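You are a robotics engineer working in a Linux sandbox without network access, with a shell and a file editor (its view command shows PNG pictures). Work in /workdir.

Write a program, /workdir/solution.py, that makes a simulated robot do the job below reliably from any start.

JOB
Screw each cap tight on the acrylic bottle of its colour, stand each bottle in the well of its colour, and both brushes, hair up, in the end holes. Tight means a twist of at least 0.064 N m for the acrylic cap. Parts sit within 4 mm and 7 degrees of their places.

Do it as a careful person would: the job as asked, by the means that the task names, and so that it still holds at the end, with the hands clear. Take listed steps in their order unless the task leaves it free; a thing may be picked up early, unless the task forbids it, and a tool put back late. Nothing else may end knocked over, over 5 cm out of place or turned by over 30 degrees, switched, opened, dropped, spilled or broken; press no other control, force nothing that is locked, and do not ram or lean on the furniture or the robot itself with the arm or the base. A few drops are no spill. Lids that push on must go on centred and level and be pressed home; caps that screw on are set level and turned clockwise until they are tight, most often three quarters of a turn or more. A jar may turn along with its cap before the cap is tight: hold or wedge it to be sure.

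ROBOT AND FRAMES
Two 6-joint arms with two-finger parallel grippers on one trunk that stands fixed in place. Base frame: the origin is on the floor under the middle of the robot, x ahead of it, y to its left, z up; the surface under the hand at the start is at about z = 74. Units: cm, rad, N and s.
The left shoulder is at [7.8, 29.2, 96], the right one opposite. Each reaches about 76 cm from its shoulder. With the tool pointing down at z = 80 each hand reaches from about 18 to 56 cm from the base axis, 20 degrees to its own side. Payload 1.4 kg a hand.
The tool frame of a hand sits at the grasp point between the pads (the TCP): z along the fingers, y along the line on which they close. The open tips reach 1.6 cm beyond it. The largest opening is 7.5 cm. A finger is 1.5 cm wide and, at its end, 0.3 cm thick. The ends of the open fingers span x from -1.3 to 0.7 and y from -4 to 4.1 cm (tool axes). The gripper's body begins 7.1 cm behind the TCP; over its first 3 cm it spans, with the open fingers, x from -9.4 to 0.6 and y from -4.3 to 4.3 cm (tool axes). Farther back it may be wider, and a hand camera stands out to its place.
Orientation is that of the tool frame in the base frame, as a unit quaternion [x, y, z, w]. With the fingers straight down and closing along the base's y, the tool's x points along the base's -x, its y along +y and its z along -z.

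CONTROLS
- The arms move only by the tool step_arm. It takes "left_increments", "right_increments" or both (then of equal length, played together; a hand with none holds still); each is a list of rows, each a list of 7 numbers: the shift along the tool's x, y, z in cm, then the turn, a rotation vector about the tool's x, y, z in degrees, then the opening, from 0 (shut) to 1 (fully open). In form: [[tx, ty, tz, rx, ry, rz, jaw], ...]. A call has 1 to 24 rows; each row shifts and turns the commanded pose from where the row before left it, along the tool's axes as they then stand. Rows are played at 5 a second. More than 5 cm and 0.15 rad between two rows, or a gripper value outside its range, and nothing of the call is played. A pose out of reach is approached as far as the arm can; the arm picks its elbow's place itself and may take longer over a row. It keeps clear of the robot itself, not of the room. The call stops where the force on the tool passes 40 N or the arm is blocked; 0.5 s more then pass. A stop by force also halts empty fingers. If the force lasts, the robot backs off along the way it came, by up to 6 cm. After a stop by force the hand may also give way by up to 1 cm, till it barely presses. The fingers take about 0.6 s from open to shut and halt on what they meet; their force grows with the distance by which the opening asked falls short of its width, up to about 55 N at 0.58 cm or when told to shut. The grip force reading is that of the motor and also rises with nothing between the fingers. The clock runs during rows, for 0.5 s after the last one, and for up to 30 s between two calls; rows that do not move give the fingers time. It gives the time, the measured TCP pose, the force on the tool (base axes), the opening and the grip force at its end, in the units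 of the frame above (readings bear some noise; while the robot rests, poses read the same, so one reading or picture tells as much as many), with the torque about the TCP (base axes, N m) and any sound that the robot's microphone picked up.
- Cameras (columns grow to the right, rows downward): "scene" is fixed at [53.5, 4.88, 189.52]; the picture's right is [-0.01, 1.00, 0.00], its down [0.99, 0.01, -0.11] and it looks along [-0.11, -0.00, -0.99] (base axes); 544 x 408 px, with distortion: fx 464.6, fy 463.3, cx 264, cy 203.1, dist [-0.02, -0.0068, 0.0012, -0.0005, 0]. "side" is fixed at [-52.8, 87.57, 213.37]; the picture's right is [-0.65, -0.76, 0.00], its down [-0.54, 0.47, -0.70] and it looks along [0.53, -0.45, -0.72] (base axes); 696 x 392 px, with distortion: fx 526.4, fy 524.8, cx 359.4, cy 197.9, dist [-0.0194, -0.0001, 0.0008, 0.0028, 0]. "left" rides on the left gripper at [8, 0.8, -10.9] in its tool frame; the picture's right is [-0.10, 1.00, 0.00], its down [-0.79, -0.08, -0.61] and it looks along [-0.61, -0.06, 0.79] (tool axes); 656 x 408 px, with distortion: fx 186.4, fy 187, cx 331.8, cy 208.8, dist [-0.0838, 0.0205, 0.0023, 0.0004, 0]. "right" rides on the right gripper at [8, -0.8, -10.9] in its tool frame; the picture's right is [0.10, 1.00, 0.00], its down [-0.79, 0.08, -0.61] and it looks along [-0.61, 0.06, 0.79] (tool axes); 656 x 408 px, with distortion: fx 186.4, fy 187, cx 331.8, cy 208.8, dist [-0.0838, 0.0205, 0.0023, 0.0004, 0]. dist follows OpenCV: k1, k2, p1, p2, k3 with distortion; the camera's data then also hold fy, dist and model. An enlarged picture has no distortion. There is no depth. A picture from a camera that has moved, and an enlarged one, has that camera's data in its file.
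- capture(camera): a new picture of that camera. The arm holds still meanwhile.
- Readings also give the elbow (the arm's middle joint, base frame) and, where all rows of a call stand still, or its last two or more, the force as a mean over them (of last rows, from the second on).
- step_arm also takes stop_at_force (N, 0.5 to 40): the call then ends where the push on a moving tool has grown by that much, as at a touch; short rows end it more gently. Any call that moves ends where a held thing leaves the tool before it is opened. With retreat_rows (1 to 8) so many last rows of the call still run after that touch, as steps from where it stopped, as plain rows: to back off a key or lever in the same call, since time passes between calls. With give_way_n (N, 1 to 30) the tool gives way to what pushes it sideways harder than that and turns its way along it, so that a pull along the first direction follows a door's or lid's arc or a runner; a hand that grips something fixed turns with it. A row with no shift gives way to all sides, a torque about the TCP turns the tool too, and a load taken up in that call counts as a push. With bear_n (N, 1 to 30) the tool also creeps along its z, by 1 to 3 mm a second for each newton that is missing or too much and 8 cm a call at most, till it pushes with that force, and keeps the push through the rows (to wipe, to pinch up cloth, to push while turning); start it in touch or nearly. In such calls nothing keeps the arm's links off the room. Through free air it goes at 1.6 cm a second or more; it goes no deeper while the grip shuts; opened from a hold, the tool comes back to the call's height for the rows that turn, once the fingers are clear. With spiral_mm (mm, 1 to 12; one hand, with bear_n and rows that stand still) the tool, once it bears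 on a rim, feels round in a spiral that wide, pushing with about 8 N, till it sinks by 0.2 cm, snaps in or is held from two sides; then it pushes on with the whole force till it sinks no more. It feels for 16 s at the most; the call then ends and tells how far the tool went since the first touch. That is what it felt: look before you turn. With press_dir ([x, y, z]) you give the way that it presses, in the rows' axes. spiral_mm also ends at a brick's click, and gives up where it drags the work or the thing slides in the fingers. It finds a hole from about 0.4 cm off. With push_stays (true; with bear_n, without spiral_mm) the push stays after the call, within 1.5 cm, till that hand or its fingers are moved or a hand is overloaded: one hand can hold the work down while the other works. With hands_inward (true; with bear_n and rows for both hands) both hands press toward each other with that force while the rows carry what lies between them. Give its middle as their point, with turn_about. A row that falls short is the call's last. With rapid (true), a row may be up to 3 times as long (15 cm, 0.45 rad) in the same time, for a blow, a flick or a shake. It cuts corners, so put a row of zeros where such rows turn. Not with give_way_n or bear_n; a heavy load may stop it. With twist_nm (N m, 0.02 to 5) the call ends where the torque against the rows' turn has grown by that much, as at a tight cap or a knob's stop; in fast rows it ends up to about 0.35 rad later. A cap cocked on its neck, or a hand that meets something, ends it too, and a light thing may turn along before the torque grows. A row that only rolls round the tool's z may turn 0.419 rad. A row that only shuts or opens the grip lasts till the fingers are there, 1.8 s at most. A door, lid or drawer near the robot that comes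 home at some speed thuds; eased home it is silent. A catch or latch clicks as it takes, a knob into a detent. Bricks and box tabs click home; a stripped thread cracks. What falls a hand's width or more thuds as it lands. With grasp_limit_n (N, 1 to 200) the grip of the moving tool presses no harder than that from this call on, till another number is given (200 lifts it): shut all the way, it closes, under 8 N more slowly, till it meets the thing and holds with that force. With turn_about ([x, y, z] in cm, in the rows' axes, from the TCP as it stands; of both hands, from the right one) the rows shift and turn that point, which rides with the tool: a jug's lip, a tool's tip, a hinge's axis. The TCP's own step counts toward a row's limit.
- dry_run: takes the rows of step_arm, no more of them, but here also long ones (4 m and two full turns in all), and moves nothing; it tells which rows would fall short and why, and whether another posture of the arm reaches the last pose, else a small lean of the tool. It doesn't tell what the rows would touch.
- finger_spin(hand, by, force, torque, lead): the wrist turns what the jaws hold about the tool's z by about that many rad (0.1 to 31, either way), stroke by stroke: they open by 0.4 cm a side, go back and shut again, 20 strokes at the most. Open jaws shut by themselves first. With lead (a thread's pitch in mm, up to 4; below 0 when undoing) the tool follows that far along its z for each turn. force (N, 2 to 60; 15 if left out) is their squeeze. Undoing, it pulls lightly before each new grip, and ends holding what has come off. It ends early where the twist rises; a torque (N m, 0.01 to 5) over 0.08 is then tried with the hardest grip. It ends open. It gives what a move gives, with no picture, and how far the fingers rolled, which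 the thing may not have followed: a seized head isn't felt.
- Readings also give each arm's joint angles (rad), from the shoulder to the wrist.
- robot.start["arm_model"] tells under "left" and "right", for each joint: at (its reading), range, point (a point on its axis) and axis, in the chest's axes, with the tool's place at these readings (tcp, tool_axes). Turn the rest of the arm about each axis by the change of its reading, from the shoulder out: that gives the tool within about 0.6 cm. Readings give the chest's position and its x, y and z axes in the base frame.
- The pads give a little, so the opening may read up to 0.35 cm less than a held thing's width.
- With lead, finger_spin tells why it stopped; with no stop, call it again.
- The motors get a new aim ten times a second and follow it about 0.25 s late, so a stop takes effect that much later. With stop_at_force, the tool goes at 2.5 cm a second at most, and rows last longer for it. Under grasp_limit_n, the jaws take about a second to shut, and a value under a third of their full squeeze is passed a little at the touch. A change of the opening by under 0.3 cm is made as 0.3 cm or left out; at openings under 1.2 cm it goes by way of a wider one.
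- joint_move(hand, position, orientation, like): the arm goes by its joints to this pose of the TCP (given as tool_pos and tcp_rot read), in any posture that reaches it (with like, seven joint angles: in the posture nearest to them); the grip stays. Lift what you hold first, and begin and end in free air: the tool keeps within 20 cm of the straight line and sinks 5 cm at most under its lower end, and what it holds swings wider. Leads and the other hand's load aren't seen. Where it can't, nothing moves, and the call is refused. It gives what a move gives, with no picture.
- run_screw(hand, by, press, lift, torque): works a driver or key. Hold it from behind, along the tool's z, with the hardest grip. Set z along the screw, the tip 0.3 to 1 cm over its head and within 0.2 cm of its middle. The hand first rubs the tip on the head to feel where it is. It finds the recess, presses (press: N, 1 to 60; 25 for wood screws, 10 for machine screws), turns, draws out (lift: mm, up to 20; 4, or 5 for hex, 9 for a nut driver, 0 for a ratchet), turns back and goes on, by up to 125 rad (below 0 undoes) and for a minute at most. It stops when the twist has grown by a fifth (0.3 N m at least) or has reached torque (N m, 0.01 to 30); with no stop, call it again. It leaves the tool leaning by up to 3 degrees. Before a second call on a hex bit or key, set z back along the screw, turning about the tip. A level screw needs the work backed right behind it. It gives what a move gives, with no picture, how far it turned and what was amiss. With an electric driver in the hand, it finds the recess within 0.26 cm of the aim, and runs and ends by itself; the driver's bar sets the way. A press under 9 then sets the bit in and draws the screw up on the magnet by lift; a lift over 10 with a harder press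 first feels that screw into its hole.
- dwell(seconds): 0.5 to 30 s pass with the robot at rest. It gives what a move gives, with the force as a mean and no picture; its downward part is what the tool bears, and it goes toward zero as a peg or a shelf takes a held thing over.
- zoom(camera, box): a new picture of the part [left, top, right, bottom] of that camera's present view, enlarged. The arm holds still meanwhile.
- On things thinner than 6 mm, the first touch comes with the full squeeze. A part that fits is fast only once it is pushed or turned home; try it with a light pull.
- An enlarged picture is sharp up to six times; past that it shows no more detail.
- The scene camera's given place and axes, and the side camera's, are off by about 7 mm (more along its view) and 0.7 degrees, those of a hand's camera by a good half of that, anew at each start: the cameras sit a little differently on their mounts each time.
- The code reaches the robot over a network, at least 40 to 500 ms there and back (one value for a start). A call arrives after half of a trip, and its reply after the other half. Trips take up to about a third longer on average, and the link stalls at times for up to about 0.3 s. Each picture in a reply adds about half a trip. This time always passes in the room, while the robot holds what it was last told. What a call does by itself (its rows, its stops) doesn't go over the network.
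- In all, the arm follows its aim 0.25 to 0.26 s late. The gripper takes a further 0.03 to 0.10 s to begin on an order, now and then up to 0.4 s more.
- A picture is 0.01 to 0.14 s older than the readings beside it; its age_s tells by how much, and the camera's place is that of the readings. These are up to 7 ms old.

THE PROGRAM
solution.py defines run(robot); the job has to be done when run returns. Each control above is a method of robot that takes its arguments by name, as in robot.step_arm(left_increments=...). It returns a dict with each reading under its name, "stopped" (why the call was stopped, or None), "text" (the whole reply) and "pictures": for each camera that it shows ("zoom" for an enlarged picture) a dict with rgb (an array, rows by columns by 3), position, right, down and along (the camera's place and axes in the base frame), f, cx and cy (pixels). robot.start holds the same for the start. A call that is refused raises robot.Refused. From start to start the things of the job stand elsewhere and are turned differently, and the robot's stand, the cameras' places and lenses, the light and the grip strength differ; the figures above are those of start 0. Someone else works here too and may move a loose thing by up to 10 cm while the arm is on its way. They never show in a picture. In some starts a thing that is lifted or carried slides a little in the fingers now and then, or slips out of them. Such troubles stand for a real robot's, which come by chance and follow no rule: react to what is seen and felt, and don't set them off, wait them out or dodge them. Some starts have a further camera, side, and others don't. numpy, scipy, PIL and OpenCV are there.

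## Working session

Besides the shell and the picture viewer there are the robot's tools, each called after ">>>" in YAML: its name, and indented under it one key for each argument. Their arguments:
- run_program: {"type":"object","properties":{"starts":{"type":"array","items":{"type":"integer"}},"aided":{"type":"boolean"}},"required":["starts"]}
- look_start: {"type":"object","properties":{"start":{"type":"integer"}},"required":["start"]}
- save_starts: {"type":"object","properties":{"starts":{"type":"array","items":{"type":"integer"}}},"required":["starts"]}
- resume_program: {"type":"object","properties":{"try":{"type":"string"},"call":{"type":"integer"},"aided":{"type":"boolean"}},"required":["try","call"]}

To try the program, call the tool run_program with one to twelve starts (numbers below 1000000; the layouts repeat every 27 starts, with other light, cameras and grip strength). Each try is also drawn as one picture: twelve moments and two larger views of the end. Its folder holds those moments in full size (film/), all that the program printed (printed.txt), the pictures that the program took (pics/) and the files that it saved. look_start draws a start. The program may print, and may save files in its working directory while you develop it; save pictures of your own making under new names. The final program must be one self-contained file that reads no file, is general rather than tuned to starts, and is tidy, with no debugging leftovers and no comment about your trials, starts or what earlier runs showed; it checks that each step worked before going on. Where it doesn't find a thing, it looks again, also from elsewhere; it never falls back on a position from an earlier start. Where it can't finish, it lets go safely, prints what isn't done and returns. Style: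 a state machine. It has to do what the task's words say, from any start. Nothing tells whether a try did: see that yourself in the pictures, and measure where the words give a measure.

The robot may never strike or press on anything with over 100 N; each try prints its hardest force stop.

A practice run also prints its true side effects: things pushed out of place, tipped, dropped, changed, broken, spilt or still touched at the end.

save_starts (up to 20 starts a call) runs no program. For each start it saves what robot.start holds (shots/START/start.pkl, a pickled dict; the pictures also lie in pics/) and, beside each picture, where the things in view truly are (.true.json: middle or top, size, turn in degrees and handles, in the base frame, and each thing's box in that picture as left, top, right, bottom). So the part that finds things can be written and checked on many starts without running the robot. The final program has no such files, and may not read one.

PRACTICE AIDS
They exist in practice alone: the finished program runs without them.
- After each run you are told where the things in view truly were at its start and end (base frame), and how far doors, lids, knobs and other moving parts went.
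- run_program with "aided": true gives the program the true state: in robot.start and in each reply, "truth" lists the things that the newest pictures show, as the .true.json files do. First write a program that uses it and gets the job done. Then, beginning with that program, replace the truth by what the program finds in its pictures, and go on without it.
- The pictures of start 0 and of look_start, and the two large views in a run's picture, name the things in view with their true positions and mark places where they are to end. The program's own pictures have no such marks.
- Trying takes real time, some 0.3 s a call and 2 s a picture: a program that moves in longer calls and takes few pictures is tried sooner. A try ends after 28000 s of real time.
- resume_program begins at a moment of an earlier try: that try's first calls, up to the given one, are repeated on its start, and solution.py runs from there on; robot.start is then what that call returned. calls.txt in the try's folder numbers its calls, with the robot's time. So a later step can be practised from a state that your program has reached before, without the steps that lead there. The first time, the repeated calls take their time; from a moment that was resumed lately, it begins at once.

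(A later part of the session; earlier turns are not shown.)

```bash
cd /workdir; cat parts/30_stand* parts/50_things* parts/60_scene*
```

```text
# ------------------------------------------------------------------- stand

# The stand's own frame: x across it and away from the colour marks, y along it, z up from its foot.
STAND_HALF = np.array([3.2, 16.8])
DECK_HEIGHT, POST_HEIGHT, POST_INSIDE = 3.2, 6.6, 13.8
WELL_RADIUS, HOLE_RADIUS, ROW_X, HOLE_Y = 1.8, 0.54, 0.4, 15.3
WELL_FLOOR, HOLE_FLOOR = 0.6, 0.6
WELL_YS = 5.4 * np.arange(-2, 3)
MARK_XS, MARK_ZS, MARK_HALF = (-2.86, -1.78), (1.32, 2.72), 1.495


def stand_edges():
    """Points on the stand's edges, with their tangents and the normals of their faces."""
    edges = []

    def frame(corners, counts, normal):
        for i in range(4):
            edges.append(straight_edge(corners[i], corners[(i + 1) % 4], counts[i % 2]) + (normal,))

    side, end = STAND_HALF
    for y in WELL_YS:
        low, high = y - MARK_HALF, y + MARK_HALF
        edges.append(level_circle([ROW_X, y, DECK_HEIGHT], WELL_RADIUS, 24) + (UP,))
        frame([[x, b, DECK_HEIGHT] for x, b in zip(np.repeat(MARK_XS, 2), (low, high, high, low))], (4, 3), UP)
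        frame([[-side, b, z] for z, b in zip(np.repeat(MARK_ZS, 2), (low, high, high, low))], (4, 3), [-1, 0, 0])
    for s in (-1, 1):
        edges.append(level_circle([ROW_X, s * HOLE_Y, POST_HEIGHT], HOLE_RADIUS, 16) + (UP,))
        frame([[x, s * y, POST_HEIGHT] for x, y in ((-side, POST_INSIDE), (side, POST_INSIDE), (side, end),
                                                    (-side, end))], (10, 6), UP)
        edges.append(straight_edge([s * side, -13, DECK_HEIGHT], [s * side, 13, DECK_HEIGHT], 24) + (UP,))
    return (np.vstack([e[0] for e in edges]), np.vstack([e[1] for e in edges]),
            np.vstack([np.tile(e[2], (len(e[0]), 1)) for e in edges]))


class Stand:
    POINTS, TANGENTS, NORMALS = stand_edges()

    def __init__(self, x, y, yaw, z=BOARD_Z):
        self.origin, self.yaw, self.axes = np.array([x, y, z]), yaw, about(2, yaw)

    def at(self, local):
        return self.origin + np.asarray(local, float) @ self.axes.T

    def local(self, points):
        return (points - self.origin) @ self.axes

    def corners(self, margin):
        x, y = STAND_HALF + margin
        return self.at(np.stack(grid([-x, x], [-y, y], [0, POST_HEIGHT]), 1))

    def solids(self):
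        side, end = STAND_HALF
        posts = [([0, way * (POST_INSIDE + end) / 2, POST_HEIGHT / 2], [side, (end - POST_INSIDE) / 2, POST_HEIGHT / 2])
                 for way in (-1, 1)]
        return [Solid(self.at(centre), self.axes, np.array(half))
                for centre, half in posts + [([0, 0, DECK_HEIGHT / 2], [side, end, DECK_HEIGHT / 2])]]

    def edges(self, eye):
        """Points on the edges that face an eye, and their tangents."""
        facing = dot(unit(self.local(eye) - self.POINTS), self.NORMALS) > 0.2
        return self.at(self.POINTS[facing]), self.TANGENTS[facing] @ self.axes.T

    def wells(self):
        return self.at(np.stack(grid(ROW_X, WELL_YS, WELL_FLOOR), 1))

    def holes(self):
        return self.at(np.stack(grid(ROW_X, [-HOLE_Y, HOLE_Y], HOLE_FLOOR), 1))

    def hues(self, views):
        """The colours of the marks at the wells, as directions of tint."""
        marks = self.at(np.stack(grid(np.mean(MARK_XS), WELL_YS, DECK_HEIGHT), 1))
        tints = [np.where(view.shows(view.project(marks))[:, None], sample(view.tint, view.project(marks)), np.nan)
                 for view in views]
        return unit(np.nanmedian(tints, axis=0))

    def slips(self):
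        """Shifts by one well, which leave the stand looking much the same."""
        return WELL_YS[1:4, None] * self.axes[:, 1]


def stand_candidates(view):
    """Likely poses of the stand, from a map of the view at the height of its deck."""
    cell = 0.4
    xs, ys = np.arange(0, 100, cell), np.arange(-75, 75, cell)
    ground = np.stack(np.meshgrid(xs, ys, [BOARD_Z + DECK_HEIGHT], indexing="ij"), -1)[:, :, 0]
    chart = sample(view.smooth(max(0.3, 0.35 * cell * view.scale_at(ground[125, 187]))), view.project(ground))
    chart = np.log(chart[..., 0])
    span = np.arange(-50, 51) * cell
    u, v = np.meshgrid(span, span, indexing="ij")
    found = []
    for yaw in degrees(-88, 90, 2):
        x, y = u * np.cos(yaw) + v * np.sin(yaw), v * np.cos(yaw) - u * np.sin(yaw)
        wood = (np.abs(x) < STAND_HALF[0]) & (np.abs(y) < STAND_HALF[1])
        wells = np.hypot(x[..., None], y[..., None] - WELL_YS).min(-1) < WELL_RADIUS
        around = (np.abs(x) < STAND_HALF[0] + 2) & (np.abs(y) < STAND_HALF[1] + 2) & ~wood
        web = wood & ~wells & (np.abs(x) < 1.5)
        responses = [cv2.filter2D(chart, -1, (bright / bright.sum() - dark / dark.sum()).astype(np.float32))
                     for bright, dark in ((wood & ~wells, around & (x > 0)), (wood & ~wells, around & (x < 0)),
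                                          (2 * web, wells))]
        merit = np.minimum(np.minimum(*responses[:2]), 2 * responses[2]) + responses[2]
        i, j = np.unravel_index(merit.argmax(), merit.shape)
        found.append((merit[i, j], xs[i], ys[j], yaw))
    chosen = []
    for _, x, y, yaw in sorted(found, reverse=True):
        if all(np.hypot(x - a, y - b) > 2.5 or abs(yaw - c) > 0.15 for a, b, c in chosen):
            chosen.append((x, y, yaw))
    return [Stand(*pose) for pose in chosen[:4]]

# ------------------------------------------------------------------ things


class Shape:
    """A solid of revolution. Places on it are given as (height above its foot, radius)."""

    def __init__(self, name, profile, lines, bodies, painted, grips, rim=None):
        self.name, self.profile, self.bodies, self.painted = name, np.array(profile), bodies, np.array(painted)
        self.rim = rim                          # the height of the cap's rim, if it is a bottle with its cap on
        self.length, self.radius = self.profile.max(0)
        self.grips = np.array(grips)            # height on the shape, depth along the tool's z, width, cost
        steps = np.diff(self.profile, axis=0)
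        normals = unit(np.stack([-steps[:, 1], steps[:, 0]], 1))
        sides = [(*(corner + part * step), step[1] / step[0], way)
                 for corner, step in zip(self.profile, steps) if step[0] > 0.25 and corner[1] + step[1] > 0
                 for count in [int(step[0] / (0.2 + 0.04 * self.length)) + 1]
                 for part in (np.arange(count) + 0.5) / count for way in (-1, 1)]
        rims = [(*corner, *before, *after, corner[0] in lines, angle)
                for corner, before, after in zip(self.profile[1:], normals, normals[1:])
                if corner[0] in lines or dot(before, after) < 0.97
                for angle in np.linspace(0, 2 * np.pi, int(10 + 14 * corner[1]), endpoint=False)]
        self.sides, self.rims = np.array(sides).T, np.array(rims).T

    def outline(self, middle, axis, eye):
        """Points on the silhouette and on lines of the surface, their tangents, and which ones face the eye."""
        middle, axis = middle[..., None, :], axis[..., None, :]
        foot = middle - axis * self.length / 2
        above = dot(eye - foot, axis)
        aside = eye - foot - above[..., None] * axis
        height, radius, slope, way = self.sides
        cosine = (radius + slope * (above - height)) / np.maximum(norm(aside), 1e-3)
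        sine = way * np.sqrt(np.maximum(1 - cosine ** 2, 0))
        out = cosine.clip(-1, 1)[..., None] * unit(aside) + sine[..., None] * np.cross(axis, unit(aside))
        sides = foot + height[:, None] * axis + radius[:, None] * out, axis + slope[:, None] * out, np.abs(cosine) < 0.9

        height, radius, up_1, out_1, up_2, out_2, line, angle = self.rims
        first, second = across(axis)
        cosine, sine = np.cos(angle)[:, None], np.sin(angle)[:, None]
        out = cosine * first + sine * second
        up, outward = above - height, dot(aside, out) - radius
        faces_1, faces_2 = up_1 * up + out_1 * outward, up_2 * up + out_2 * outward
        seen = (faces_1 * faces_2 < 0) | ((line > 0) & (np.minimum(faces_1, faces_2) > 0.25 * np.hypot(up, outward)))
        rims = foot + height[:, None] * axis + radius[:, None] * out, cosine * second - sine * first, seen
        return tuple(np.concatenate(pair, -1 if pair[0].dtype == bool else -2) for pair in zip(sides, rims))

    def paint_points(self, middle, axis, eye):
        """Points on the coloured parts, and which of them face the eye."""
        middle, axis = middle[..., None, :], axis[..., None, :]
        height, radius, angle = (a[:, None] for a in (*np.repeat(self.painted, 3, 0).T,
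                                                      np.tile([-1.0, 0, 1], len(self.painted))))
        toward = unit(eye - middle - dot(eye - middle, axis)[..., None] * axis)
        out = np.cos(angle) * toward + np.sin(angle) * np.cross(axis, toward)
        return (middle + (height - self.length / 2) * axis + radius * out,
                (height[:, 0] < self.length - 0.05) | (dot(unit(eye - middle), axis) > 0.15))


BODY_PROFILE = [(0, 0), (0, 1.5), (0.3, 1.75), (6.4, 1.75), (6.95, 1.63), (7.4, 1.32), (7.68, 0.97)]
CAP_PROFILE = [(0, 0), (0, 1.41), (1.4, 1.41), (1.95, 1.35), (2.1, 1.21), (2.11, 1.16), (2.12, 0)]
LABEL_HEIGHTS = 0.82, 6.16              # the edges of a bottle's label, which is white on half of its round
CAP_SET, CAP_TIGHT = 8.33, 7.73      # height of a cap's rim on its bottle, at both ends of the thread
CAP_GRIP, BODY_GRIP = (1.35, 0.9, 2.8, 0), (5.6, 0.7, 3.5, 0)


def bottle_with_cap(rim):
    return Shape("bottle", BODY_PROFILE + [(rim - 0.02, 0.97)] + [(rim + s, r) for s, r in CAP_PROFILE[1:]],
                 lines=[rim + 2.11], bodies=[(0, 7.4, 1.75), (7.4, rim + 2.15, 1.41)],
                 painted=[(6.7, 1.67), (7.1, 1.48), (rim + 2.12, 0.6)], grips=[(rim + 1.2, 0.9, 2.8, 0), BODY_GRIP],
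                 rim=rim)


CAP = Shape("cap", CAP_PROFILE, lines=[2.11], bodies=[(0, 2.12, 1.41)], painted=[(2.12, 0.6), (2.12, -0.6)],
            grips=[CAP_GRIP, (1.5, 1.1, 2.8, 0.4)])
BOTTLE = Shape("bottle", BODY_PROFILE + [(8.8, 0.95), (8.81, 0.81), (8.82, 0)], lines=[8.81],
               bodies=[(0, 7.4, 1.75), (7.4, 8.8, 1.0)], painted=[(6.7, 1.67), (7.1, 1.48)],
               grips=[BODY_GRIP, (4.2, 0.7, 3.5, 0)])
SCREWING = [bottle_with_cap(rim) for rim in np.linspace(CAP_SET, CAP_TIGHT, 4)]
LOOSE, CAPPED = SCREWING[0], SCREWING[-1]
BRUSH = Shape("brush", [(0, 0), (0.03, 0.15), (0.2, 0.3), (2.5, 0.4), (5, 0.47), (11, 0.53), (13.48, 0.47),
                        (13.5, 0.46), (15, 0.42), (19.5, 0)], lines=[13.48],
              bodies=[(0, 15.5, 0.5), (15.5, 19.5, 0.85)],
              painted=[(height, 0.15) for height in (0.6, 2, 3.5, 5, 8, 10.5, 12, 13)],
              grips=[(10.0, 0.8, 1.05, 0), (11.0, 0.8, 1.05, 0.1), (8.0, 0.8, 1.05, 0.1), (10.0, 1.3, 1.05, 0.5)])


@dataclass(eq=False)
class Thing:
    """A cap, bottle or brush. Its axis points from its foot to its top; `middle` is None while it is not found."""
    shape: Shape
    paint: int = None                   # the well that its colour belongs to
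    middle: np.ndarray = None
    axis: np.ndarray = None
    capping: bool = False               # a bottle's cap has been set on it, but is not yet known to be tight
    turned: float = 0.0                 # rad by which that cap has been turned since
    failures: int = 0

    def __str__(self):
        return "a brush" if self.shape is BRUSH else f"the {self.shape.name} of well {self.paint + 1}"

    def update(self, seen):
        self.shape, self.middle, self.axis = seen.shape, seen.middle, seen.axis

    def looks(self):
        """The shapes that it may have by now."""
        return [BOTTLE] + SCREWING if self.capping else [self.shape]

    def shaped(self, shape):
        return replace(self, shape=shape).put(self.at(0), self.axis)

    def at(self, height):
        return self.middle + (np.asarray(height, float)[..., None] - self.shape.length / 2) * self.axis

    def put(self, foot, axis=UP):
        """The thing as it would be with its foot at a place."""
        return replace(self, middle=foot + axis * self.shape.length / 2, axis=axis)

    def carried(self, tcp, axes):
        """A thing given in tool axes, in the base frame."""
        return replace(self, middle=tcp + axes @ self.middle, axis=axes @ self.axis)

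    def seen_from(self, tcp, axes):
        return replace(self, middle=(self.middle - tcp) @ axes, axis=self.axis @ axes)

    def tilt(self):
        return angle_between(self.axis, UP)

    def is_askew(self):
        """Whether it is a cap that leans on an edge, and would drop onto its rim on a level place."""
        return self.shape is CAP and 0.1 < self.tilt() < 0.6

    def is_overturned(self):
        return self.shape is CAP and self.tilt() > 1.2

    def righted(self):
        return replace(self, axis=UP) if self.is_askew() else self

    def distance(self, points):
        """Negative for points well inside the thing itself."""
        height = (points - self.at(0)) @ self.axis
        return norm(points - self.at(height)) - np.interp(height, *self.shape.profile.T, left=0, right=0) + 0.03

    def solids(self):
        axes = np.column_stack([*across(self.axis), self.axis])
        return [Solid(self.at((low + high) / 2), axes, np.array([radius, radius, (high - low) / 2]), True)
                for low, high, radius in self.shape.bodies]

    def balls(self):
        radius = max(self.shape.radius, 0.8)
        heights = np.linspace(0.5 * radius, self.shape.length - 0.5 * radius, int(self.shape.length / radius) + 1)
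        return self.at(heights), np.full(len(heights), 1.1 * radius)

    def corners(self, margin):
        reach = self.shape.radius + margin
        return np.vstack([cube(end, reach) for end in self.at([self.shape.radius, min(self.shape.length - 1, 14)])])
# ------------------------------------------------------------------- scene

BOARD_HALF, BOARD_OFFSET = np.array([16.5, 40.0, 0.3]), -4.6
REST_HEIGHT, REST_BARS = 1.17, [4.1, 12.9]     # the rest on which the brushes lie, and where its bars cross them
CEILING = 86.0                          # above all that stands on the board, except for the brushes
MOST_FAILURES = 6                       # after so many, a thing is left alone
EVERYWHERE = np.array([300.0, 300.0, 50.0])


class Scene:
    """What is known of the workplace."""

    def __init__(self, arms):
        self.arms, self.stand, self.board, self.hues, self.rests = arms, None, None, None, []
        self.caps = [Thing(CAP, paint) for paint in range(5)]
        self.bottles = [Thing(BOTTLE, paint) for paint in range(5)]
        self.brushes = [Thing(BRUSH), Thing(BRUSH)]

    def things(self):
        """A cap that is on its bottle counts as part of it."""
        loose = [cap for cap, bottle in zip(self.caps, self.bottles) if bottle.shape is BOTTLE]
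        return self.bottles + self.brushes + loose

    def missing(self):
        return [thing for thing in self.things() if thing.middle is None]

    def usable(self):
        return [thing for thing in self.things() if thing.middle is not None and thing.failures < MOST_FAILURES]

    @contextmanager
    def hiding(self, things):
        """The scene as it would be without some things."""
        places = [thing.middle for thing in things]
        for thing in things:
            thing.middle = None
        try:
            yield
        finally:
            for thing, place in zip(things, places):
                thing.middle = place

    def homes(self, thing):
        """Where the foot of a thing may be at the end."""
        return {CAPPED: self.stand.wells()[thing.paint or 0][None], BRUSH: self.stand.holes()}.get(thing.shape, [])

    def is_home(self, thing):
        return thing.middle is not None and thing.tilt() < 0.12 and any(
            norm(thing.at(0) - foot) < 0.9 for foot in self.homes(thing))

    def lay_rests(self):
        """Put in the bars of the rest under the brushes that lie on it."""
        for brush in self.brushes:
            if brush.middle is not None and brush.tilt() > 1.4 and brush.middle[2] > BOARD_Z + REST_HEIGHT \
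                    and all(rest.distance(brush.at(REST_BARS)).min() > 1.0 for rest in self.rests):
                axes = about(2, np.arctan2(brush.axis[1], brush.axis[0]))
                self.rests += [Solid(bar * [1, 1, 0] + BOARD_Z * UP, axes, np.array([0.55, 2.4, 1.65]))
                               for bar in brush.at(REST_BARS)]

    def lay_board(self):
        self.board = Solid(self.stand.at([BOARD_OFFSET, 0, -BOARD_HALF[2]]), self.stand.axes, BOARD_HALF)

    def on_board(self, x, y, z):
        return self.board.centre * [1, 1, 0] + np.stack(grid(x, y, z), 1) @ self.board.axes.T

    def inside_board(self, points):
        """How far points lie inside the board's rim."""
        return (BOARD_HALF - np.abs((points - self.board.centre) @ self.board.axes))[..., :2].min(-1)

    def support(self, points):
        return np.where(self.inside_board(points) > 0, BOARD_Z, TABLE_Z)

    def settled(self, thing):
        """A thing that stands about upright on the board or the table, set exactly so."""
        foot = thing.at(0) * [1, 1, 0] + self.support(thing.at(0)) * UP
        return thing.put(foot) if thing.tilt() < 0.1 and norm(foot - thing.at(0)) < 0.35 else thing

    def solids(self, without=()):
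        """All that stands on the table."""
        found = [Solid(np.array([0, 0, TABLE_Z - EVERYWHERE[2]]), np.eye(3), EVERYWHERE)] + self.rests
        if self.stand is not None:
            found += [self.board] + self.stand.solids()
        return found + self.clutter(without)

    def clutter(self, without=()):
        return [solid for thing in self.things() if thing.middle is not None and thing not in without
                for solid in thing.solids()]

    def room_at(self, point):
        """How far a point is from anything known but the brushes' rest."""
        return min(solid.distance(point) for solid in self.solids() if solid not in self.rests)

    def depth_of(self, goal):
        """How far the foot of a thing at a goal lies below the rim of a well, a hole or a neck."""
        return next(rise for rise in np.arange(0, 20, 0.05) if self.room_at(goal.at(0) + (rise + 0.02) * UP) > 0)

    def landmarks(self, eye):
        """Points on the edges of the stand and the board that an eye can see, and their tangents."""
        corners = self.on_board(*np.outer(BOARD_HALF[:2], [-1, 1]), BOARD_Z)[[0, 1, 3, 2, 0]]
        edges = [self.stand.edges(eye)]
        for start, end in zip(corners, corners[1:]):
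            drop = (BOARD_Z - TABLE_Z) * UP * (np.cross(end - start, eye - start)[2] > 0)
            edges.append(straight_edge(start - drop, end - drop, int(norm(end - start))))
        points, tangents = (np.vstack(part) for part in zip(*edges))
        seen = in_sight(points, eye, self.solids())
        return points[seen], tangents[seen]

    def backdrop(self):
        """The space behind the board, where a leaflet or anything else may stand."""
        if self.board is None:
            return Solid(np.array([100.0, 0, 75]), np.eye(3), np.array([50.0, 150, 30]))
        axes = self.board.axes @ about(1, 0.35)
        foot = self.on_board(BOARD_HALF[0] + 1.8, 0, TABLE_Z)[0]
        return Solid(foot + axes @ [40, 0, 14], axes, np.array([40.0, 150, 15]))

    def obstacles(self, arm, without=()):
        """All that an arm has to keep clear of while the other one is parked."""
        q = backward(arm.side, np.array([25.0, 15 * arm.side, 80]), TOOL_DOWN)
        shift = arm.pose(q)[0] - forward(arm.side, q)[0]
        robot = [Solid(np.array([3.5, 0, 81]) + shift, np.eye(3), np.array([13.1, 44.5, 4.6]))]
        robot += [Solid(arm_root(side) + shift - 12 * UP, np.eye(3), np.array([5.5, 5.5, height]), True)
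                  for side, height in ((arm.side, 17), (-arm.side, 28))]
        return self.solids(without) + robot + [self.backdrop()]

    def other_arms(self, arm):
        return [Solid(centre, np.eye(3), np.full(3, radius), True)
                for other in self.arms if other is not arm and not other.parked
                for centre, radius in zip(*other.balls(other.q, other.gap)) if radius > 0.4]


def ceiling(height):
    return Solid(np.array([0, 0, height - EVERYWHERE[2]]), np.eye(3), EVERYWHERE)


def clearance(arm, q, gap, solids, load=None):
    """For each set of joint angles, how near the arm comes to the solids; 2 stands for anything more."""
    centres, radii = arm.balls(q, gap, load)
    centres = np.ascontiguousarray(np.moveaxis(centres, -2, 0)).reshape(len(radii), -1, 3)
    gaps = np.full(centres.shape[1], 2.0)
    if len(gaps):
        low, high = centres.min(1) - radii[:, None] - 2, centres.max(1) + radii[:, None] + 2
        for solid in solids:
            reach = np.abs(solid.axes) @ solid.half
            near = np.all((low < solid.centre + reach) & (high > solid.centre - reach), -1)
            if near.any():
                gaps = np.minimum(gaps, (solid.distance(centres[near]) - radii[near, None]).min(0))
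    return gaps.reshape(np.shape(q)[:-1])


def in_sight(points, eye, solids):
    steps = np.minimum(0.3 * 1.18 ** np.arange(30), 0.9 * norm(eye - points)[..., None])
    rays = points[..., None, :] + steps[..., None] * unit(eye - points)[..., None, :]
    clear = np.ones(points.shape[:-1], bool)
    for solid in solids:
        clear &= solid.distance(rays).min(-1) > -0.03
    return clear
```

```bash
cd /workdir; cat parts/70_planning*
```

```text
# ---------------------------------------------------------------- planning

BACK_OFF = 3.2                          # cm before a grasp
JAW_ROOM, RELEASE_ROOM = 1.6, 0.9       # cm by which the jaws are wider than a thing, before and after holding it
LEAST_ROOM, LEAST_CLEARANCE = 0.06, 0.15
TOWARD_CAMERA = unit([8, 0, -10.9])     # from the TCP, in tool axes
AZIMUTHS = degrees(0, 345, 15)
TURNING_STEP = np.radians(10)
TUCKED = backward(1, arm_root(1) + [25, 0, 4], TOOL_DOWN)[1:]
PARKED = np.array([-1.18, -0.08, 1.68, 1.32, 0.59, -1.82])      # out at the side, with the camera on the board


@dataclass
class Transfer:
    """One way to take a thing to a goal."""
    arm: Arm
    thing: Thing
    goal: Thing
    held: Thing                         # the thing in tool axes
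    width: float
    pick: np.ndarray                    # joint angles at the grasp
    cost: float
    onto: Thing = None                  # the bottle, if the goal is on its neck


def frame_of(axis):
    return np.stack([*across(axis), axis], -1)


def holds_of(thing):
    """Ways in which a thing can lie between the jaws: (the thing in tool axes, its width there, a cost)."""
    axes = about(1, degrees(-175, 180, 5)) @ -UP
    end_on = (np.abs(axes @ TOWARD_CAMERA) > 0.87) & (thing.shape is not CAP)       # and thus hard to measure
    return [(replace(thing, middle=depth * UP + (thing.shape.length / 2 - height) * axis, axis=axis), width, fee + more)
            for height, depth, width, fee in thing.shape.grips for axis, more in zip(axes, 1.5 * end_on)]


def pose_to_hold(thing, held, axes):
    """The tool pose nearest to the given axes at which what is held coincides with a thing."""
    axes = turn_onto(axes @ held.axis, thing.axis) @ axes
    return thing.middle - axes @ held.middle, axes


def best_poses(arm, thing, holds, spare, solids, strictness=1.0):
    """For each hold, the cost and the joint angles of the best way to have the hand on a thing."""
    helds, widths, fees = (np.array(part)[:, None] for part in zip(*holds))
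    frames = frame_of(np.array([held.axis for held in helds[:, 0]]))
    axes = frame_of(thing.axis) @ about(2, AZIMUTHS) @ inverse(frames)[:, None]
    tcp = thing.middle - apply(axes, np.array([held.middle for held in helds[:, 0]])[:, None])
    q = arm.joints(np.stack([tcp, tcp - BACK_OFF * axes[..., 2], tcp + 4.5 * UP, tcp + 8 * UP]), axes)
    if thing.shape is not BRUSH or thing.tilt() > 0.5:
        q[3] = np.where(joint_room(q[3])[..., None] > joint_room(q[2])[..., None].clip(0, 0.3), q[3], q[2])
    room, lean = joint_room(q).min(0), np.arccos(np.clip(-axes[..., 2, 2], -1, 1))
    clear = np.zeros(room.shape)
    for width in np.unique(widths):
        trial = (room > strictness * LEAST_ROOM) & (lean < 1.6) & (widths == width)
        clear[trial] = np.vstack([clearance(arm, q[:, trial], width + spare, solids),
                                  clearance(arm, q[:2, trial], width + spare, thing.solids())]).min(0)
    cost = (3 * np.maximum(0.3 - room, 0) + 0.7 * np.maximum(1.0 - clear, 0) + 0.25 * lean + 0.3 * lean ** 2
            + 0.06 * np.abs(q[0, ..., 5]) + 0.1 * np.abs(q[0, ..., 4] - np.pi / 2) + fees)
    if thing.tilt() < 0.05 and thing.at(0)[2] > BOARD_Z + 0.4:      # necks and wells want a straight push
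        cost += {CAP: 6, CAPPED: 2.5}.get(thing.shape, 0) * np.maximum(lean - 0.2, 0)
    cost = np.where(clear > strictness * LEAST_CLEARANCE, cost, np.inf)
    best = np.arange(len(holds)), cost.argmin(1)
    return cost[best], q[0][best]


def turning_arc(scene, arm, bottle, without):
    """Tool axes along a clockwise stroke round the cap of a bottle; None if there is little room for one."""
    outward = np.arctan2(*(bottle.middle - arm_root(arm.side))[1::-1])
    height, depth, width, _ = CAP_GRIP
    axes = tool_axes(outward - TURNING_STEP * np.arange(-12, 13), 0.0)
    q = arm.joints(bottle.at(CAP_TIGHT + height + depth + np.array([[0], [BACK_OFF]])), axes)
    free = joint_room(q).min(0) > 0.1
    free[free] = clearance(arm, q[0, free], width + JAW_ROOM, scene.obstacles(arm, without)) > 0.4
    runs = np.split(np.arange(len(free)), np.flatnonzero(np.diff(free)) + 1)
    longest = max(runs, key=lambda run: free[run].sum())
    return axes[longest[max(len(longest) // 2 - 8, 0):][:16]] if free[longest].sum() >= 13 else None


def turners(scene, bottle, without):
    """The arms that can turn the cap of a bottle where it stands, each with its stroke, the best first."""
    if bottle.tilt() > 0.1 or scene.inside_board(bottle.middle) < 2.2:
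        return []
    arcs = [(arm, turning_arc(scene, arm, bottle, without)) for arm in scene.arms]
    return sorted([(arm, arc) for arm, arc in arcs if arc is not None],
                  key=lambda option: 0.1 * abs(norm(bottle.middle - arm_root(option[0].side)) - 36) - len(option[1]))


def free_places(scene, thing, toward, count):
    """Free places on the board with their costs, the handiest for a thing on its way toward a point first."""
    feet = scene.on_board(np.arange(-13, 14, 2.0), np.arange(-36, 37, 2.0), BOARD_Z)
    solids = [solid for solid in scene.solids([thing]) if solid.half.max() < 30]
    room = np.min([solid.distance(feet + height * UP) for solid in solids for height in (0.5, 1.6)], axis=0)
    reach = [norm((feet - arm_root(side))[:, :2]) for side in (np.sign(thing.middle[1]), np.sign(toward[1]))]
    cost = (0.25 * np.maximum(7 - room, 0) + 0.15 * np.maximum(7 - scene.inside_board(feet), 0)
            + 0.1 * np.maximum(27 - feet[:, 0], 0) + 0.005 * (norm(feet - toward) + norm(feet - thing.middle)))
    order = np.argsort(cost + sum(0.05 * np.maximum(np.abs(r - 35) - 8, 0) for r in reach))
    chosen = []
    for i in order[room[order] > 3.4]:
        if len(chosen) < count and all(norm(feet[i] - other) > 5 for other, _ in chosen):
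            chosen.append((feet[i], cost[i]))
    return chosen


def stopovers(scene, thing, toward):
    """Poses in which a thing can be set down, with their costs: first none, then standing ones, then lying ones."""
    yield []
    if thing.shape is not BRUSH:
        yield [(thing.put(foot), cost) for foot, cost in free_places(scene, thing, toward, 22)]
    solids = [solid for solid in scene.solids([thing]) if solid.half.max() < 30]
    lying = [(replace(thing, middle=foot + thing.shape.radius * UP, axis=axis), cost + 1)
             for foot, cost in free_places(scene, thing, toward, 7) for axis in about(2, AZIMUTHS[::3]) @ [1.0, 0, 0]]
    yield [(pose, cost) for pose, cost in lying if min(s.distance(pose.balls()[0]).min() for s in solids) > 2.5]


def next_transfer(scene, thing, toward, goal=None, suits=None):
    """The first step of the cheapest way to take a thing to a goal, or else to any free place that suits."""
    holds = holds_of(thing)
    obstacles = [scene.obstacles(arm, [thing]) for arm in scene.arms]

    def ways(pose, spare):
        options = [best_poses(arm, pose, holds, spare, solids) for arm, solids in zip(scene.arms, obstacles)]
        return [np.concatenate(part) for part in zip(*options)]

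    first, picks = ways(thing.righted(), JAW_ROOM)
    first = first + np.random.default_rng(thing.failures).uniform(0, 0.4 * thing.failures, len(first))
    poses, costs, fees, ends, best = [], [], [], [], None
    if goal is not None:
        poses, costs, fees, ends = [goal], [1.3 * ways(goal, RELEASE_ROOM)[0]], [0.0], [0.0]
    for more in stopovers(scene, thing, toward) if np.isfinite(first).any() else []:
        for pose, fee in more:
            poses, costs, fees = poses + [pose], costs + [ways(pose, JAW_ROOM)[0]], fees + [fee]
            ends.append(0.0 if goal is None and pose.tilt() < 0.1 and suits(pose) else np.inf)
        if not poses:
            continue
        table, left = np.array(costs), np.array(ends)
        for _ in range(2):
            left = np.minimum(left, (1 + (table[:, None] + table).min(2) ** 2 + fees + left).min(1))
        total = 1 + (first + table) ** 2 + (fees + left)[:, None]
        place, way = np.unravel_index(total.argmin(), total.shape)
        if np.isfinite(total[place, way]):
            arm, hold = divmod(way, len(holds))
            best = Transfer(scene.arms[arm], thing, poses[place], *holds[hold][:2], picks[way], total[place, way])
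            if best.cost < (12 if more or thing.shape is BRUSH else 2.8):
                break
    return best


def toward_capping(scene, bottle, cap):
    """The next transfer on the way to having a cap on its bottle, at a place where it can be turned."""
    def turnable(pose):
        return bool(turners(scene, pose, [bottle, cap]))

    if not turnable(bottle):
        return next_transfer(scene, bottle, bottle.middle if cap.middle is None else cap.middle, suits=turnable)
    if cap.is_askew():
        return next_transfer(scene, cap, bottle.middle, suits=lambda pose: True)
    goal = cap.put(bottle.at(CAP_SET))
    transfer = next_transfer(scene, cap, bottle.middle, goal)
    return transfer and replace(transfer, onto=bottle if transfer.goal is goal else None)


def toward_home(scene, thing):
    """The next transfer on the way to a bottle's well, or to the handier of the free holes."""
    free = [foot for foot in scene.homes(thing)
            if all(solid.distance(foot + 7.5 * UP) > 0 for solid in scene.clutter([thing]))]
    transfers = [next_transfer(scene, thing, foot, thing.put(foot)) for foot in free]
    return min(filter(None, transfers), key=lambda transfer: transfer.cost, default=None)


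def handiest(scene, arm, goals):
    """Of some goals with their costs, the best for what a hand holds, and the joint angles there."""
    solids, hold = scene.obstacles(arm), [(arm.load, arm.gap, 0.0)]
    goals = goals + [(replace(goal, middle=goal.middle + 0.3 * UP, axis=unit(UP + 0.45 * way)), fee + 0.9)
                     for goal, fee in goals if goal.shape is CAP and goal.tilt() < 0.01 and goal.at(0)[2] < BOARD_Z + 1
                     for way in about(2, AZIMUTHS[::3])[..., 0]]          # a cap set down askew drops onto its rim
    options = [(*best_poses(arm, goal, hold, RELEASE_ROOM, solids, 0.3), goal, fee) for goal, fee in goals]
    cost, q, goal, _ = min(options, key=lambda option: option[0][0] + option[3])
    if np.isinf(cost[0]):
        raise Trouble(f"the {arm.name} hand can't set down the {goal.shape.name} as it holds it")
    return goal, q[0]


def make_room(scene, plan, things):
    """A transfer that takes away a neighbour which keeps a plan for some things from working."""
    def distance(other):
        return min(norm(other.middle - thing.middle) for thing in things if thing.middle is not None)

    def works_without(others):
        with scene.hiding(others):
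            return plan(scene, *things) is not None

    near = sorted([other for other in scene.usable() if other not in things and not scene.is_home(other)
                   and distance(other) < 22], key=distance)
    if not near or not works_without(near):
        return None
    near = [other for other in near if works_without([other])] or near
    transfers = (next_transfer(scene, other, other.middle, suits=lambda pose: distance(pose) > 22) for other in near)
    return next(filter(None, transfers), None)


def rise(arm, q, height):
    """Joint angles up from q until hand and load are above a height, giving way where the reach ends."""
    tcp, axes = arm.pose(q)
    centres, radii = arm.balls(q, arm.opening, arm.load)
    lift = max(height - (centres[:, 2] - radii).min(), 0)
    shifts = np.array(sorted(np.arange(-10, 16, 0.5), key=abs))[:, None] * unit((arm_root(arm.side) - tcp) * [1, 1, 0])
    options = arm.joints(tcp + np.linspace(0, lift, int(lift) + 2)[:, None, None] * UP + shifts, axes)
    fits = joint_room(options) > min(LEAST_ROOM, joint_room(q) - 0.005)
    return options[np.arange(len(options)), fits.argmax(1)] if fits.any(1).all() else None


def route(scene, arm, goal):
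    """A path of joint angles to a goal: up, over everything, and down; None if there is none."""
    solids = scene.obstacles(arm) + scene.other_arms(arm)
    here, there = clearance(arm, np.array([arm.q, goal]), arm.opening, solids, arm.load)
    allowed = min(here - 0.1, there - 0.1, 0.2)
    for extra in (0, 2, 5, 9, 13) if there > -0.15 else ():
        up, down = rise(arm, arm.q, CEILING + extra), rise(arm, goal, CEILING + extra)
        if up is None or down is None or \
                clearance(arm, np.vstack([up, down]), arm.opening, solids, arm.load).min() < allowed:
            continue
        tucked = [np.append(q[0], TUCKED + [-0.02 * extra, 0, 0, 0, 0]) for q in (up[-1], down[-1])]
        for stations in ([up[-1], down[-1]], [up[-1], (tucked[0] + tucked[1]) / 2, down[-1]],
                         [up[-1], *tucked, down[-1]]):
            over = np.vstack([np.linspace(a, b, 30) for a, b in zip(stations, stations[1:])])
            clear = clearance(arm, over, arm.opening, solids + [ceiling(CEILING - 1.5)], arm.load)
            if clear.min() > min(1.0, clear[0] - 0.05, clear[-1] - 0.05):
                return np.vstack([up, over, down[::-1]])
    return None


def viewpoints(scene, arm, target, distances, steepness, rng):
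    """Joint angles, and the camera's places, at which a hand camera has a target in the clear part of its view."""
    count = 4000
    axes = tool_axes(rng.uniform(-2.2, 2.2, count), rng.uniform(-0.35, 1.2, count))
    axes = axes @ about(0, rng.uniform(-0.45, 0.45, count))
    eyes = target - axes @ unit([-0.2, 0, 1]) * rng.uniform(*distances, (count, 1))
    q = arm.joints(eyes - axes @ arm.camera.mount_place, axes)
    usable = np.flatnonzero((joint_room(q) > 0.15) & (unit(eyes - target)[:, 2] > steepness))[:500]
    usable = usable[clearance(arm, q[usable], FULL_GAP, scene.obstacles(arm) + [ceiling(CEILING + 1)]) > 1.9]
    return q[usable], eyes[usable]
```

```bash
cd /workdir; cat parts/80_finding*
```

```text
# ----------------------------------------------------------------- finding


def locate_camera(scene, view, spread, rng):
    """Correct a view's camera pose by the stand and the board; gives the number of edge points that agree."""
    points, tangents = scene.landmarks(view.place)
    near = ((points - view.place) @ view.axes[:, 2] > 3) & np.all(np.abs(view.project(points) / view.size - 0.5) < 0.7, 1)
    points, tangents, spread = points[near], tangents[near], np.repeat(spread, 3)

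    def outline(correction, view):
        turn = from_vector(correction[..., :3])
        return (points - view.place - correction[..., None, 3:]) @ turn + view.place, tangents @ turn, near[near]

    if len(points) < 20:
        return 0
    guess = search_outline([view], outline, np.zeros(6), spread, rng, 1500)
    fit = max((fit_outline([view], outline, guess + np.append(np.zeros(3), slip), 1.5 * spread, prior=np.zeros(6))
               for slip in (scene.stand.slips() if spread[3] > 0.6 else np.zeros((1, 3)))), key=Fit.share)
    if fit.share() < 0.78 or fit.count() < 20:
        return 0
    view.axes, view.place = from_vector(fit.values[:3]) @ view.axes, view.place + fit.values[3:]
    view.covariance = fit.covariance
    return fit.count()


def fit_stand(stand, view, solids, spread, rng):
    """The stand where a view with a known camera shows it, or None."""
    points, tangents = stand.edges(view.place)
    clear = in_sight(points, view.place, solids + stand.solids())

    def outline(pose, _):
        turn = inverse(about(2, pose[..., 3]))
        return (points - stand.origin) @ turn + stand.origin + pose[..., None, :3], tangents @ turn, clear

    spread = np.array([spread, spread, 0.1 if spread < 0.6 else 0.001, 0.05 * spread])
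    guess = search_outline([view], outline, np.zeros(4), spread, rng, 1000)
    fit = max((fit_outline([view], outline, guess + np.append(slip, 0), spread)
               for slip in (stand.slips() if spread[0] > 0.6 else np.zeros((1, 3)))), key=Fit.share)
    x, y, z = stand.origin + fit.values[:3]
    return Stand(x, y, stand.yaw + fit.values[3], z) if fit.share() > 0.55 and fit.count() > 24 else None


@dataclass
class Sighting:
    """A thing fitted to pictures."""
    thing: Thing
    fit: Fit
    tint: np.ndarray                    # of its coloured parts
    painted: float                      # the share of these parts that has this tint
    strain: float                       # how far it is from where it was expected, in squared spreads

    def fits(self):
        return self.fit.share() > 0.66 and self.fit.count() > 20

    def is_sure(self):
        """A cap that doesn't show its coloured top has to fit all the better."""
        return self.fits() and (self.fit.share() > 0.8 if self.thing.is_overturned() else self.painted > 0.7)

    def is_proof(self):
        """Whether it is enough to place a thing that was missing."""
        return self.is_sure() and self.fit.share() > 0.7 and self.fit.count() > 60

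    def is_absent(self):
        return self.fit.shown.sum() > 24 and self.fit.share() < 0.5 and self.painted < 0.45

    def merit(self):
        return self.fit.share() + 0.4 * self.painted + 0.03 * np.log(self.fit.count() + 1) - 0.008 * min(self.strain, 20)


def likeness(tints, tint=None):
    """From 0 to 1, how plainly tints show a colour, or the colour of a given tint."""
    return np.clip((norm(tints) - 0.2) / 0.2, 0, 1) * (tint is None or unit(tints) @ unit(tint) > 0.9)


def label_shifts(thing, view):
    """For a bottle's outline, shifts from its foot to the plainer edge of the label, where that is white."""
    points = thing.shape.outline(thing.middle, thing.axis, view.place)[0]
    height = (points - thing.at(0)) @ thing.axis
    out, (low, high) = unit(points - thing.at(height)), LABEL_HEIGHTS
    pixels = view.project(thing.at([[high - 0.4], [high + 0.4]]) + thing.shape.radius * out)
    (label, shoulder), (bright, dark) = sample(view.tint, pixels), sample(view.softened, pixels)
    white = (norm(label - WHITE) < 0.22) & (norm(label - shoulder) > 0.15) & ((bright - dark).max(1) > 1.0)
    chosen = white & view.shows(pixels[0]) & (height < 0.35) & (dot(out, unit(view.place - points)) > 0.15)
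    return (thing.at(low) + thing.shape.radius * out - points) * chosen[:, None] * (thing.shape.name == "bottle")


def fit_thing(thing, views, solids, spread, rng=None, side=None, slack=0.001):
    """Fit a thing to views. The spread is that of its shift to one side, to the other and along it, and of its tilts."""
    side = across(thing.axis)[0] if side is None else side
    frame, spread = np.array([side, np.cross(thing.axis, side), thing.axis]), np.array(spread)

    def pose(values):
        return thing.middle + values[..., :3] @ frame, unit(thing.axis + values[..., 3:] @ frame[:2])

    def outline(values, view):
        points, tangents, usable = thing.shape.outline(*pose(values), view.place)
        return points + shifts[view], tangents, usable & clear[view]

    shifts = {view: label_shifts(thing, view) for view in views}
    clear = {view: in_sight(thing.shape.outline(thing.middle, thing.axis, view.place)[0], view.place, solids + [thing])
             for view in views}
    guess = np.zeros(5) if rng is None else search_outline(views, outline, np.zeros(5), spread, rng, 750)
    fit = fit_outline(views, outline, guess, spread, (6, 4, 3, 2.5), np.zeros(5),
                      np.multiply(slack, [view.scale_at(thing.middle) for view in views]))
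    middle, axis = pose(fit.values)
    tints = [np.zeros((1, 2))]
    for view in views:
        points, facing = thing.shape.paint_points(middle, axis, view.place)
        pixels = view.project(points)
        tints.append(sample(view.tint, pixels)[facing & view.shows(pixels) & in_sight(points, view.place, solids)])
    tints = np.vstack(tints)
    tint = np.median(tints, axis=0)
    return Sighting(replace(thing, middle=middle, axis=axis), fit, tint, likeness(tints, tint).mean(),
                    np.sum((fit.values / spread) ** 2))


def resting_spread(thing, shift):
    """The spread for fitting a thing that rests on something and may be off by about a shift."""
    if abs(thing.axis[2]) > 0.995:
        return shift, shift, 0.08, 0.008, 0.008
    if abs(thing.axis[2]) < 0.1:
        return shift, 0.15, shift, 0.03 + 1.5 * shift / thing.shape.length, 0.03
    return shift, shift, 0.25, 0.15, 0.15


def showing(views, point, most=7):
    """The views that show a point largest."""
    views = [view for view in views if view.shows(view.project(point), 6) and (point - view.place) @ view.axes[:, 2] > 3]
    views = sorted(views, key=lambda view: -view.scale_at(point))[:most]
    return [view for view in views if view.scale_at(point) > 0.45 * views[0].scale_at(point)]


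def fit_resting(thing, views, solids, shift, rng):
    """Fit a thing that rests on something, leaving out the worst views where several others agree."""
    first = fit_thing(thing, views, solids, resting_spread(thing, shift), rng, slack=0.15)
    good = [view for view, shown, matched in zip(views, first.fit.shown, first.fit.matched) if matched > 0.6 * shown + 4]
    if max(2, 0.4 * len(views)) <= len(good) < len(views):
        return fit_thing(first.thing, good, solids, resting_spread(thing, 0.2), slack=0.15)
    return first


def resting_poses(scene, shape, point, overturned):
    """Middles and axes of the ways in which a thing of that shape may rest with a part of it near a point."""
    def raised(spots, height):
        return spots * [1, 1, 0] + np.outer(scene.support(spots) + height, UP)

    around = np.arange(-3, 4) * (0.4 if shape is CAP else 0.25)
    upright = raised(point + np.stack(grid(around, around, 0), 1), shape.length / 2)
    poses = [(middle, UP) for middle in upright] if shape is CAP or point[2] > BOARD_Z + 4 else []
    if point[2] < BOARD_Z + 4 and (overturned or shape is not CAP):
        azimuths = about(2, degrees(0, 358, 2 if shape is BRUSH else 10))[..., 0]
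        for height in {CAP: [0.5, 1.6], BRUSH: [1, 3, 5, 7, 9, 11, 13, 18.6]}.get(shape, [0.4, 1.0, 6.5, 7.2, 8.0]):
            for rest in (0, REST_HEIGHT) if shape is BRUSH else (0,):
                poses += zip(raised(point + (shape.length / 2 - height) * azimuths, shape.radius + rest), azimuths)
    if shape is CAP:
        outward = unit([-scene.inside_board(point + step) for step in np.eye(3)] + scene.inside_board(point))
        poses += [(middle, -UP) for middle in upright if overturned]
        poses += [(middle * [1, 1, 0] + (BOARD_Z + 0.95) * UP, unit(UP + slope * outward))
                  for middle in upright[np.abs(scene.inside_board(upright)) < 1.6] for slope in (0.25, 0.45)]
    return np.array(poses)


def likeliest(shape, poses, views, tint):
    """The one of some poses that suits the edges and a tint in the views best: its merit, and the thing."""
    merits = outline_merit(views, lambda trials, view: shape.outline(trials[:, 0], trials[:, 1], view.place), poses)
    for view in views:
        points, facing = shape.paint_points(poses[:, 0], poses[:, 1], view.place)
        pixels = view.project(points)
        painted = np.where(facing & view.shows(pixels), likeness(sample(view.tint, pixels), tint), 0.4)
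        merits += 0.4 / len(views) * painted.mean(1)
    return merits.max(), Thing(shape, None, *poses[merits.argmax()])


def best_sighting(scene, shapes, point, views, rng, overturned):
    """The thing that explains best what the views show at a point, or None."""
    views = showing(views, point)
    guesses = [likeliest(shape, poses, views, None) for shape in shapes if views
               for poses in np.array_split(resting_poses(scene, shape, point, overturned), 3)]
    guesses.sort(key=lambda guess: -guess[0])
    sightings = [fit_resting(thing, views, scene.solids(), 0.35, rng)
                 for merit, thing in guesses[:4] if merit > max(0.28, guesses[0][0] - 0.12)]
    best = max(sightings, key=Sighting.merit, default=None)
    if best and best.thing.shape is not CAP and best.thing.tilt() > 1:
        line, reach = best.thing, best.thing.shape.length
        for way in (1, -1):
            poses = np.array([(middle, way * line.axis) for middle in line.at(np.arange(0, reach, 0.2))])
            slid = likeliest(line.shape, poses, views, best.tint)[1]
            sightings.append(fit_resting(slid, showing(views, slid.middle) or views, scene.solids(), 0.15, None))
    return max(filter(Sighting.is_proof, sightings), key=Sighting.merit, default=None)


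def vivid_spots(scene, views, height):
    """Points at a height above the board where the views agree on a colour that nothing known explains."""
    xs, ys = np.arange(-22, 27.1, 0.3), np.arange(-58, 58.1, 0.3)
    points = scene.on_board(xs, ys, BOARD_Z + height)
    votes, count = np.zeros(len(points)), 0.6
    known = [solid.centre + cube(0, 1) * (solid.half + 0.2) @ solid.axes.T
             for solid in scene.solids() if solid.half.max() < 30 and solid not in scene.rests]
    for view in views:
        mask = np.zeros(view.rgb.shape[:2], np.float32)
        for corners in known:
            if ((corners - view.place) @ view.axes[:, 2]).min() > 1:
                cv2.fillConvexPoly(mask, cv2.convexHull(view.project(corners).astype(np.int32)), 1)
        pixels = view.project(points)
        shown = view.shows(pixels) & (sample(mask, pixels) < 0.5)
        votes, count = votes + shown * likeness(sample(view.tint, pixels)), count + shown
    chart = cv2.GaussianBlur((votes / count).reshape(len(xs), len(ys)), (0, 0), 1.5 if height < 4 else 3.0)
    peaks = np.flatnonzero((chart == cv2.dilate(chart, np.ones((11, 11)))) & (chart > 0.36))
    spots, merits = points[peaks], chart.ravel()[peaks]
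    return spots[np.argsort(-merits - (scene.inside_board(spots) > -2))][:40]


def paint_of(scene, tint):
    """The well whose mark has a tint, or None."""
    cosines = scene.hues @ unit(tint)
    return int(cosines.argmax()) if cosines.max() > 0.85 and norm(tint) > 0.25 else None


def identify(scene, sighting):
    """The missing thing that a sighting shows, or None."""
    seen, paint = sighting.thing, paint_of(scene, sighting.tint)
    kind = {BRUSH: scene.brushes, CAP: scene.caps}.get(seen.shape, scene.bottles)
    missing = [thing for thing in scene.missing() if thing in kind]
    if seen.shape is BRUSH:
        return missing[0] if missing and norm(sighting.tint) > 0.3 else None
    if seen.is_overturned() and len(missing) == 1:
        return missing[0]
    return next((thing for thing in missing if thing.paint == paint), None)


def refit(scene, thing, views, rng=None, screens=()):
    """The best sighting of a known thing at its place, in any shape that it may have; None if no view shows it."""
    views = showing(views, thing.middle)
    return max((fit_resting(scene.settled(thing).shaped(shape), views, scene.solids([thing]) + list(screens), 0.25, rng)
                for shape in thing.looks() if views), key=Sighting.merit, default=None)


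def review(scene, views, rng):
    """Check the known things against the views; those that are gone become missing."""
    for thing in scene.things():
        sighting = thing.middle is not None and refit(scene, thing, views, rng)
        if sighting and sighting.is_sure():
            thing.update(sighting.thing)
        elif sighting and sighting.is_absent():
            thing.middle = None


def search(scene, views, rng, overturned):
    """Look for the missing things in the views; gives the vivid spots that stay unexplained."""
    for thing in scene.missing():
        for foot in scene.homes(thing):
            if scene.room_at(foot + 7.5 * UP) > 0:
                sighting = refit(scene, thing.put(foot), views, rng)
                if thing.middle is None and sighting and sighting.is_proof() and identify(scene, sighting) is thing:
                    thing.update(sighting.thing)
    spots = []
    for height in (7.2, 1.8):
        for point in vivid_spots(scene, views, height):
            shapes = [shape for shape in [BOTTLE] + SCREWING + ([CAP, BRUSH] if height < 4 else [])
                      if any(shape in thing.looks() for thing in scene.missing())]
            if scene.room_at(point) > 0.5:
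                sighting = best_sighting(scene, shapes, point, views, rng, overturned)
                thing = sighting and scene.room_at(sighting.thing.middle) > 0.3 and identify(scene, sighting)
                if thing:
                    thing.update(sighting.thing)
                spots.append(point)
    return [point for point in spots if scene.room_at(point) > 1.5]
```

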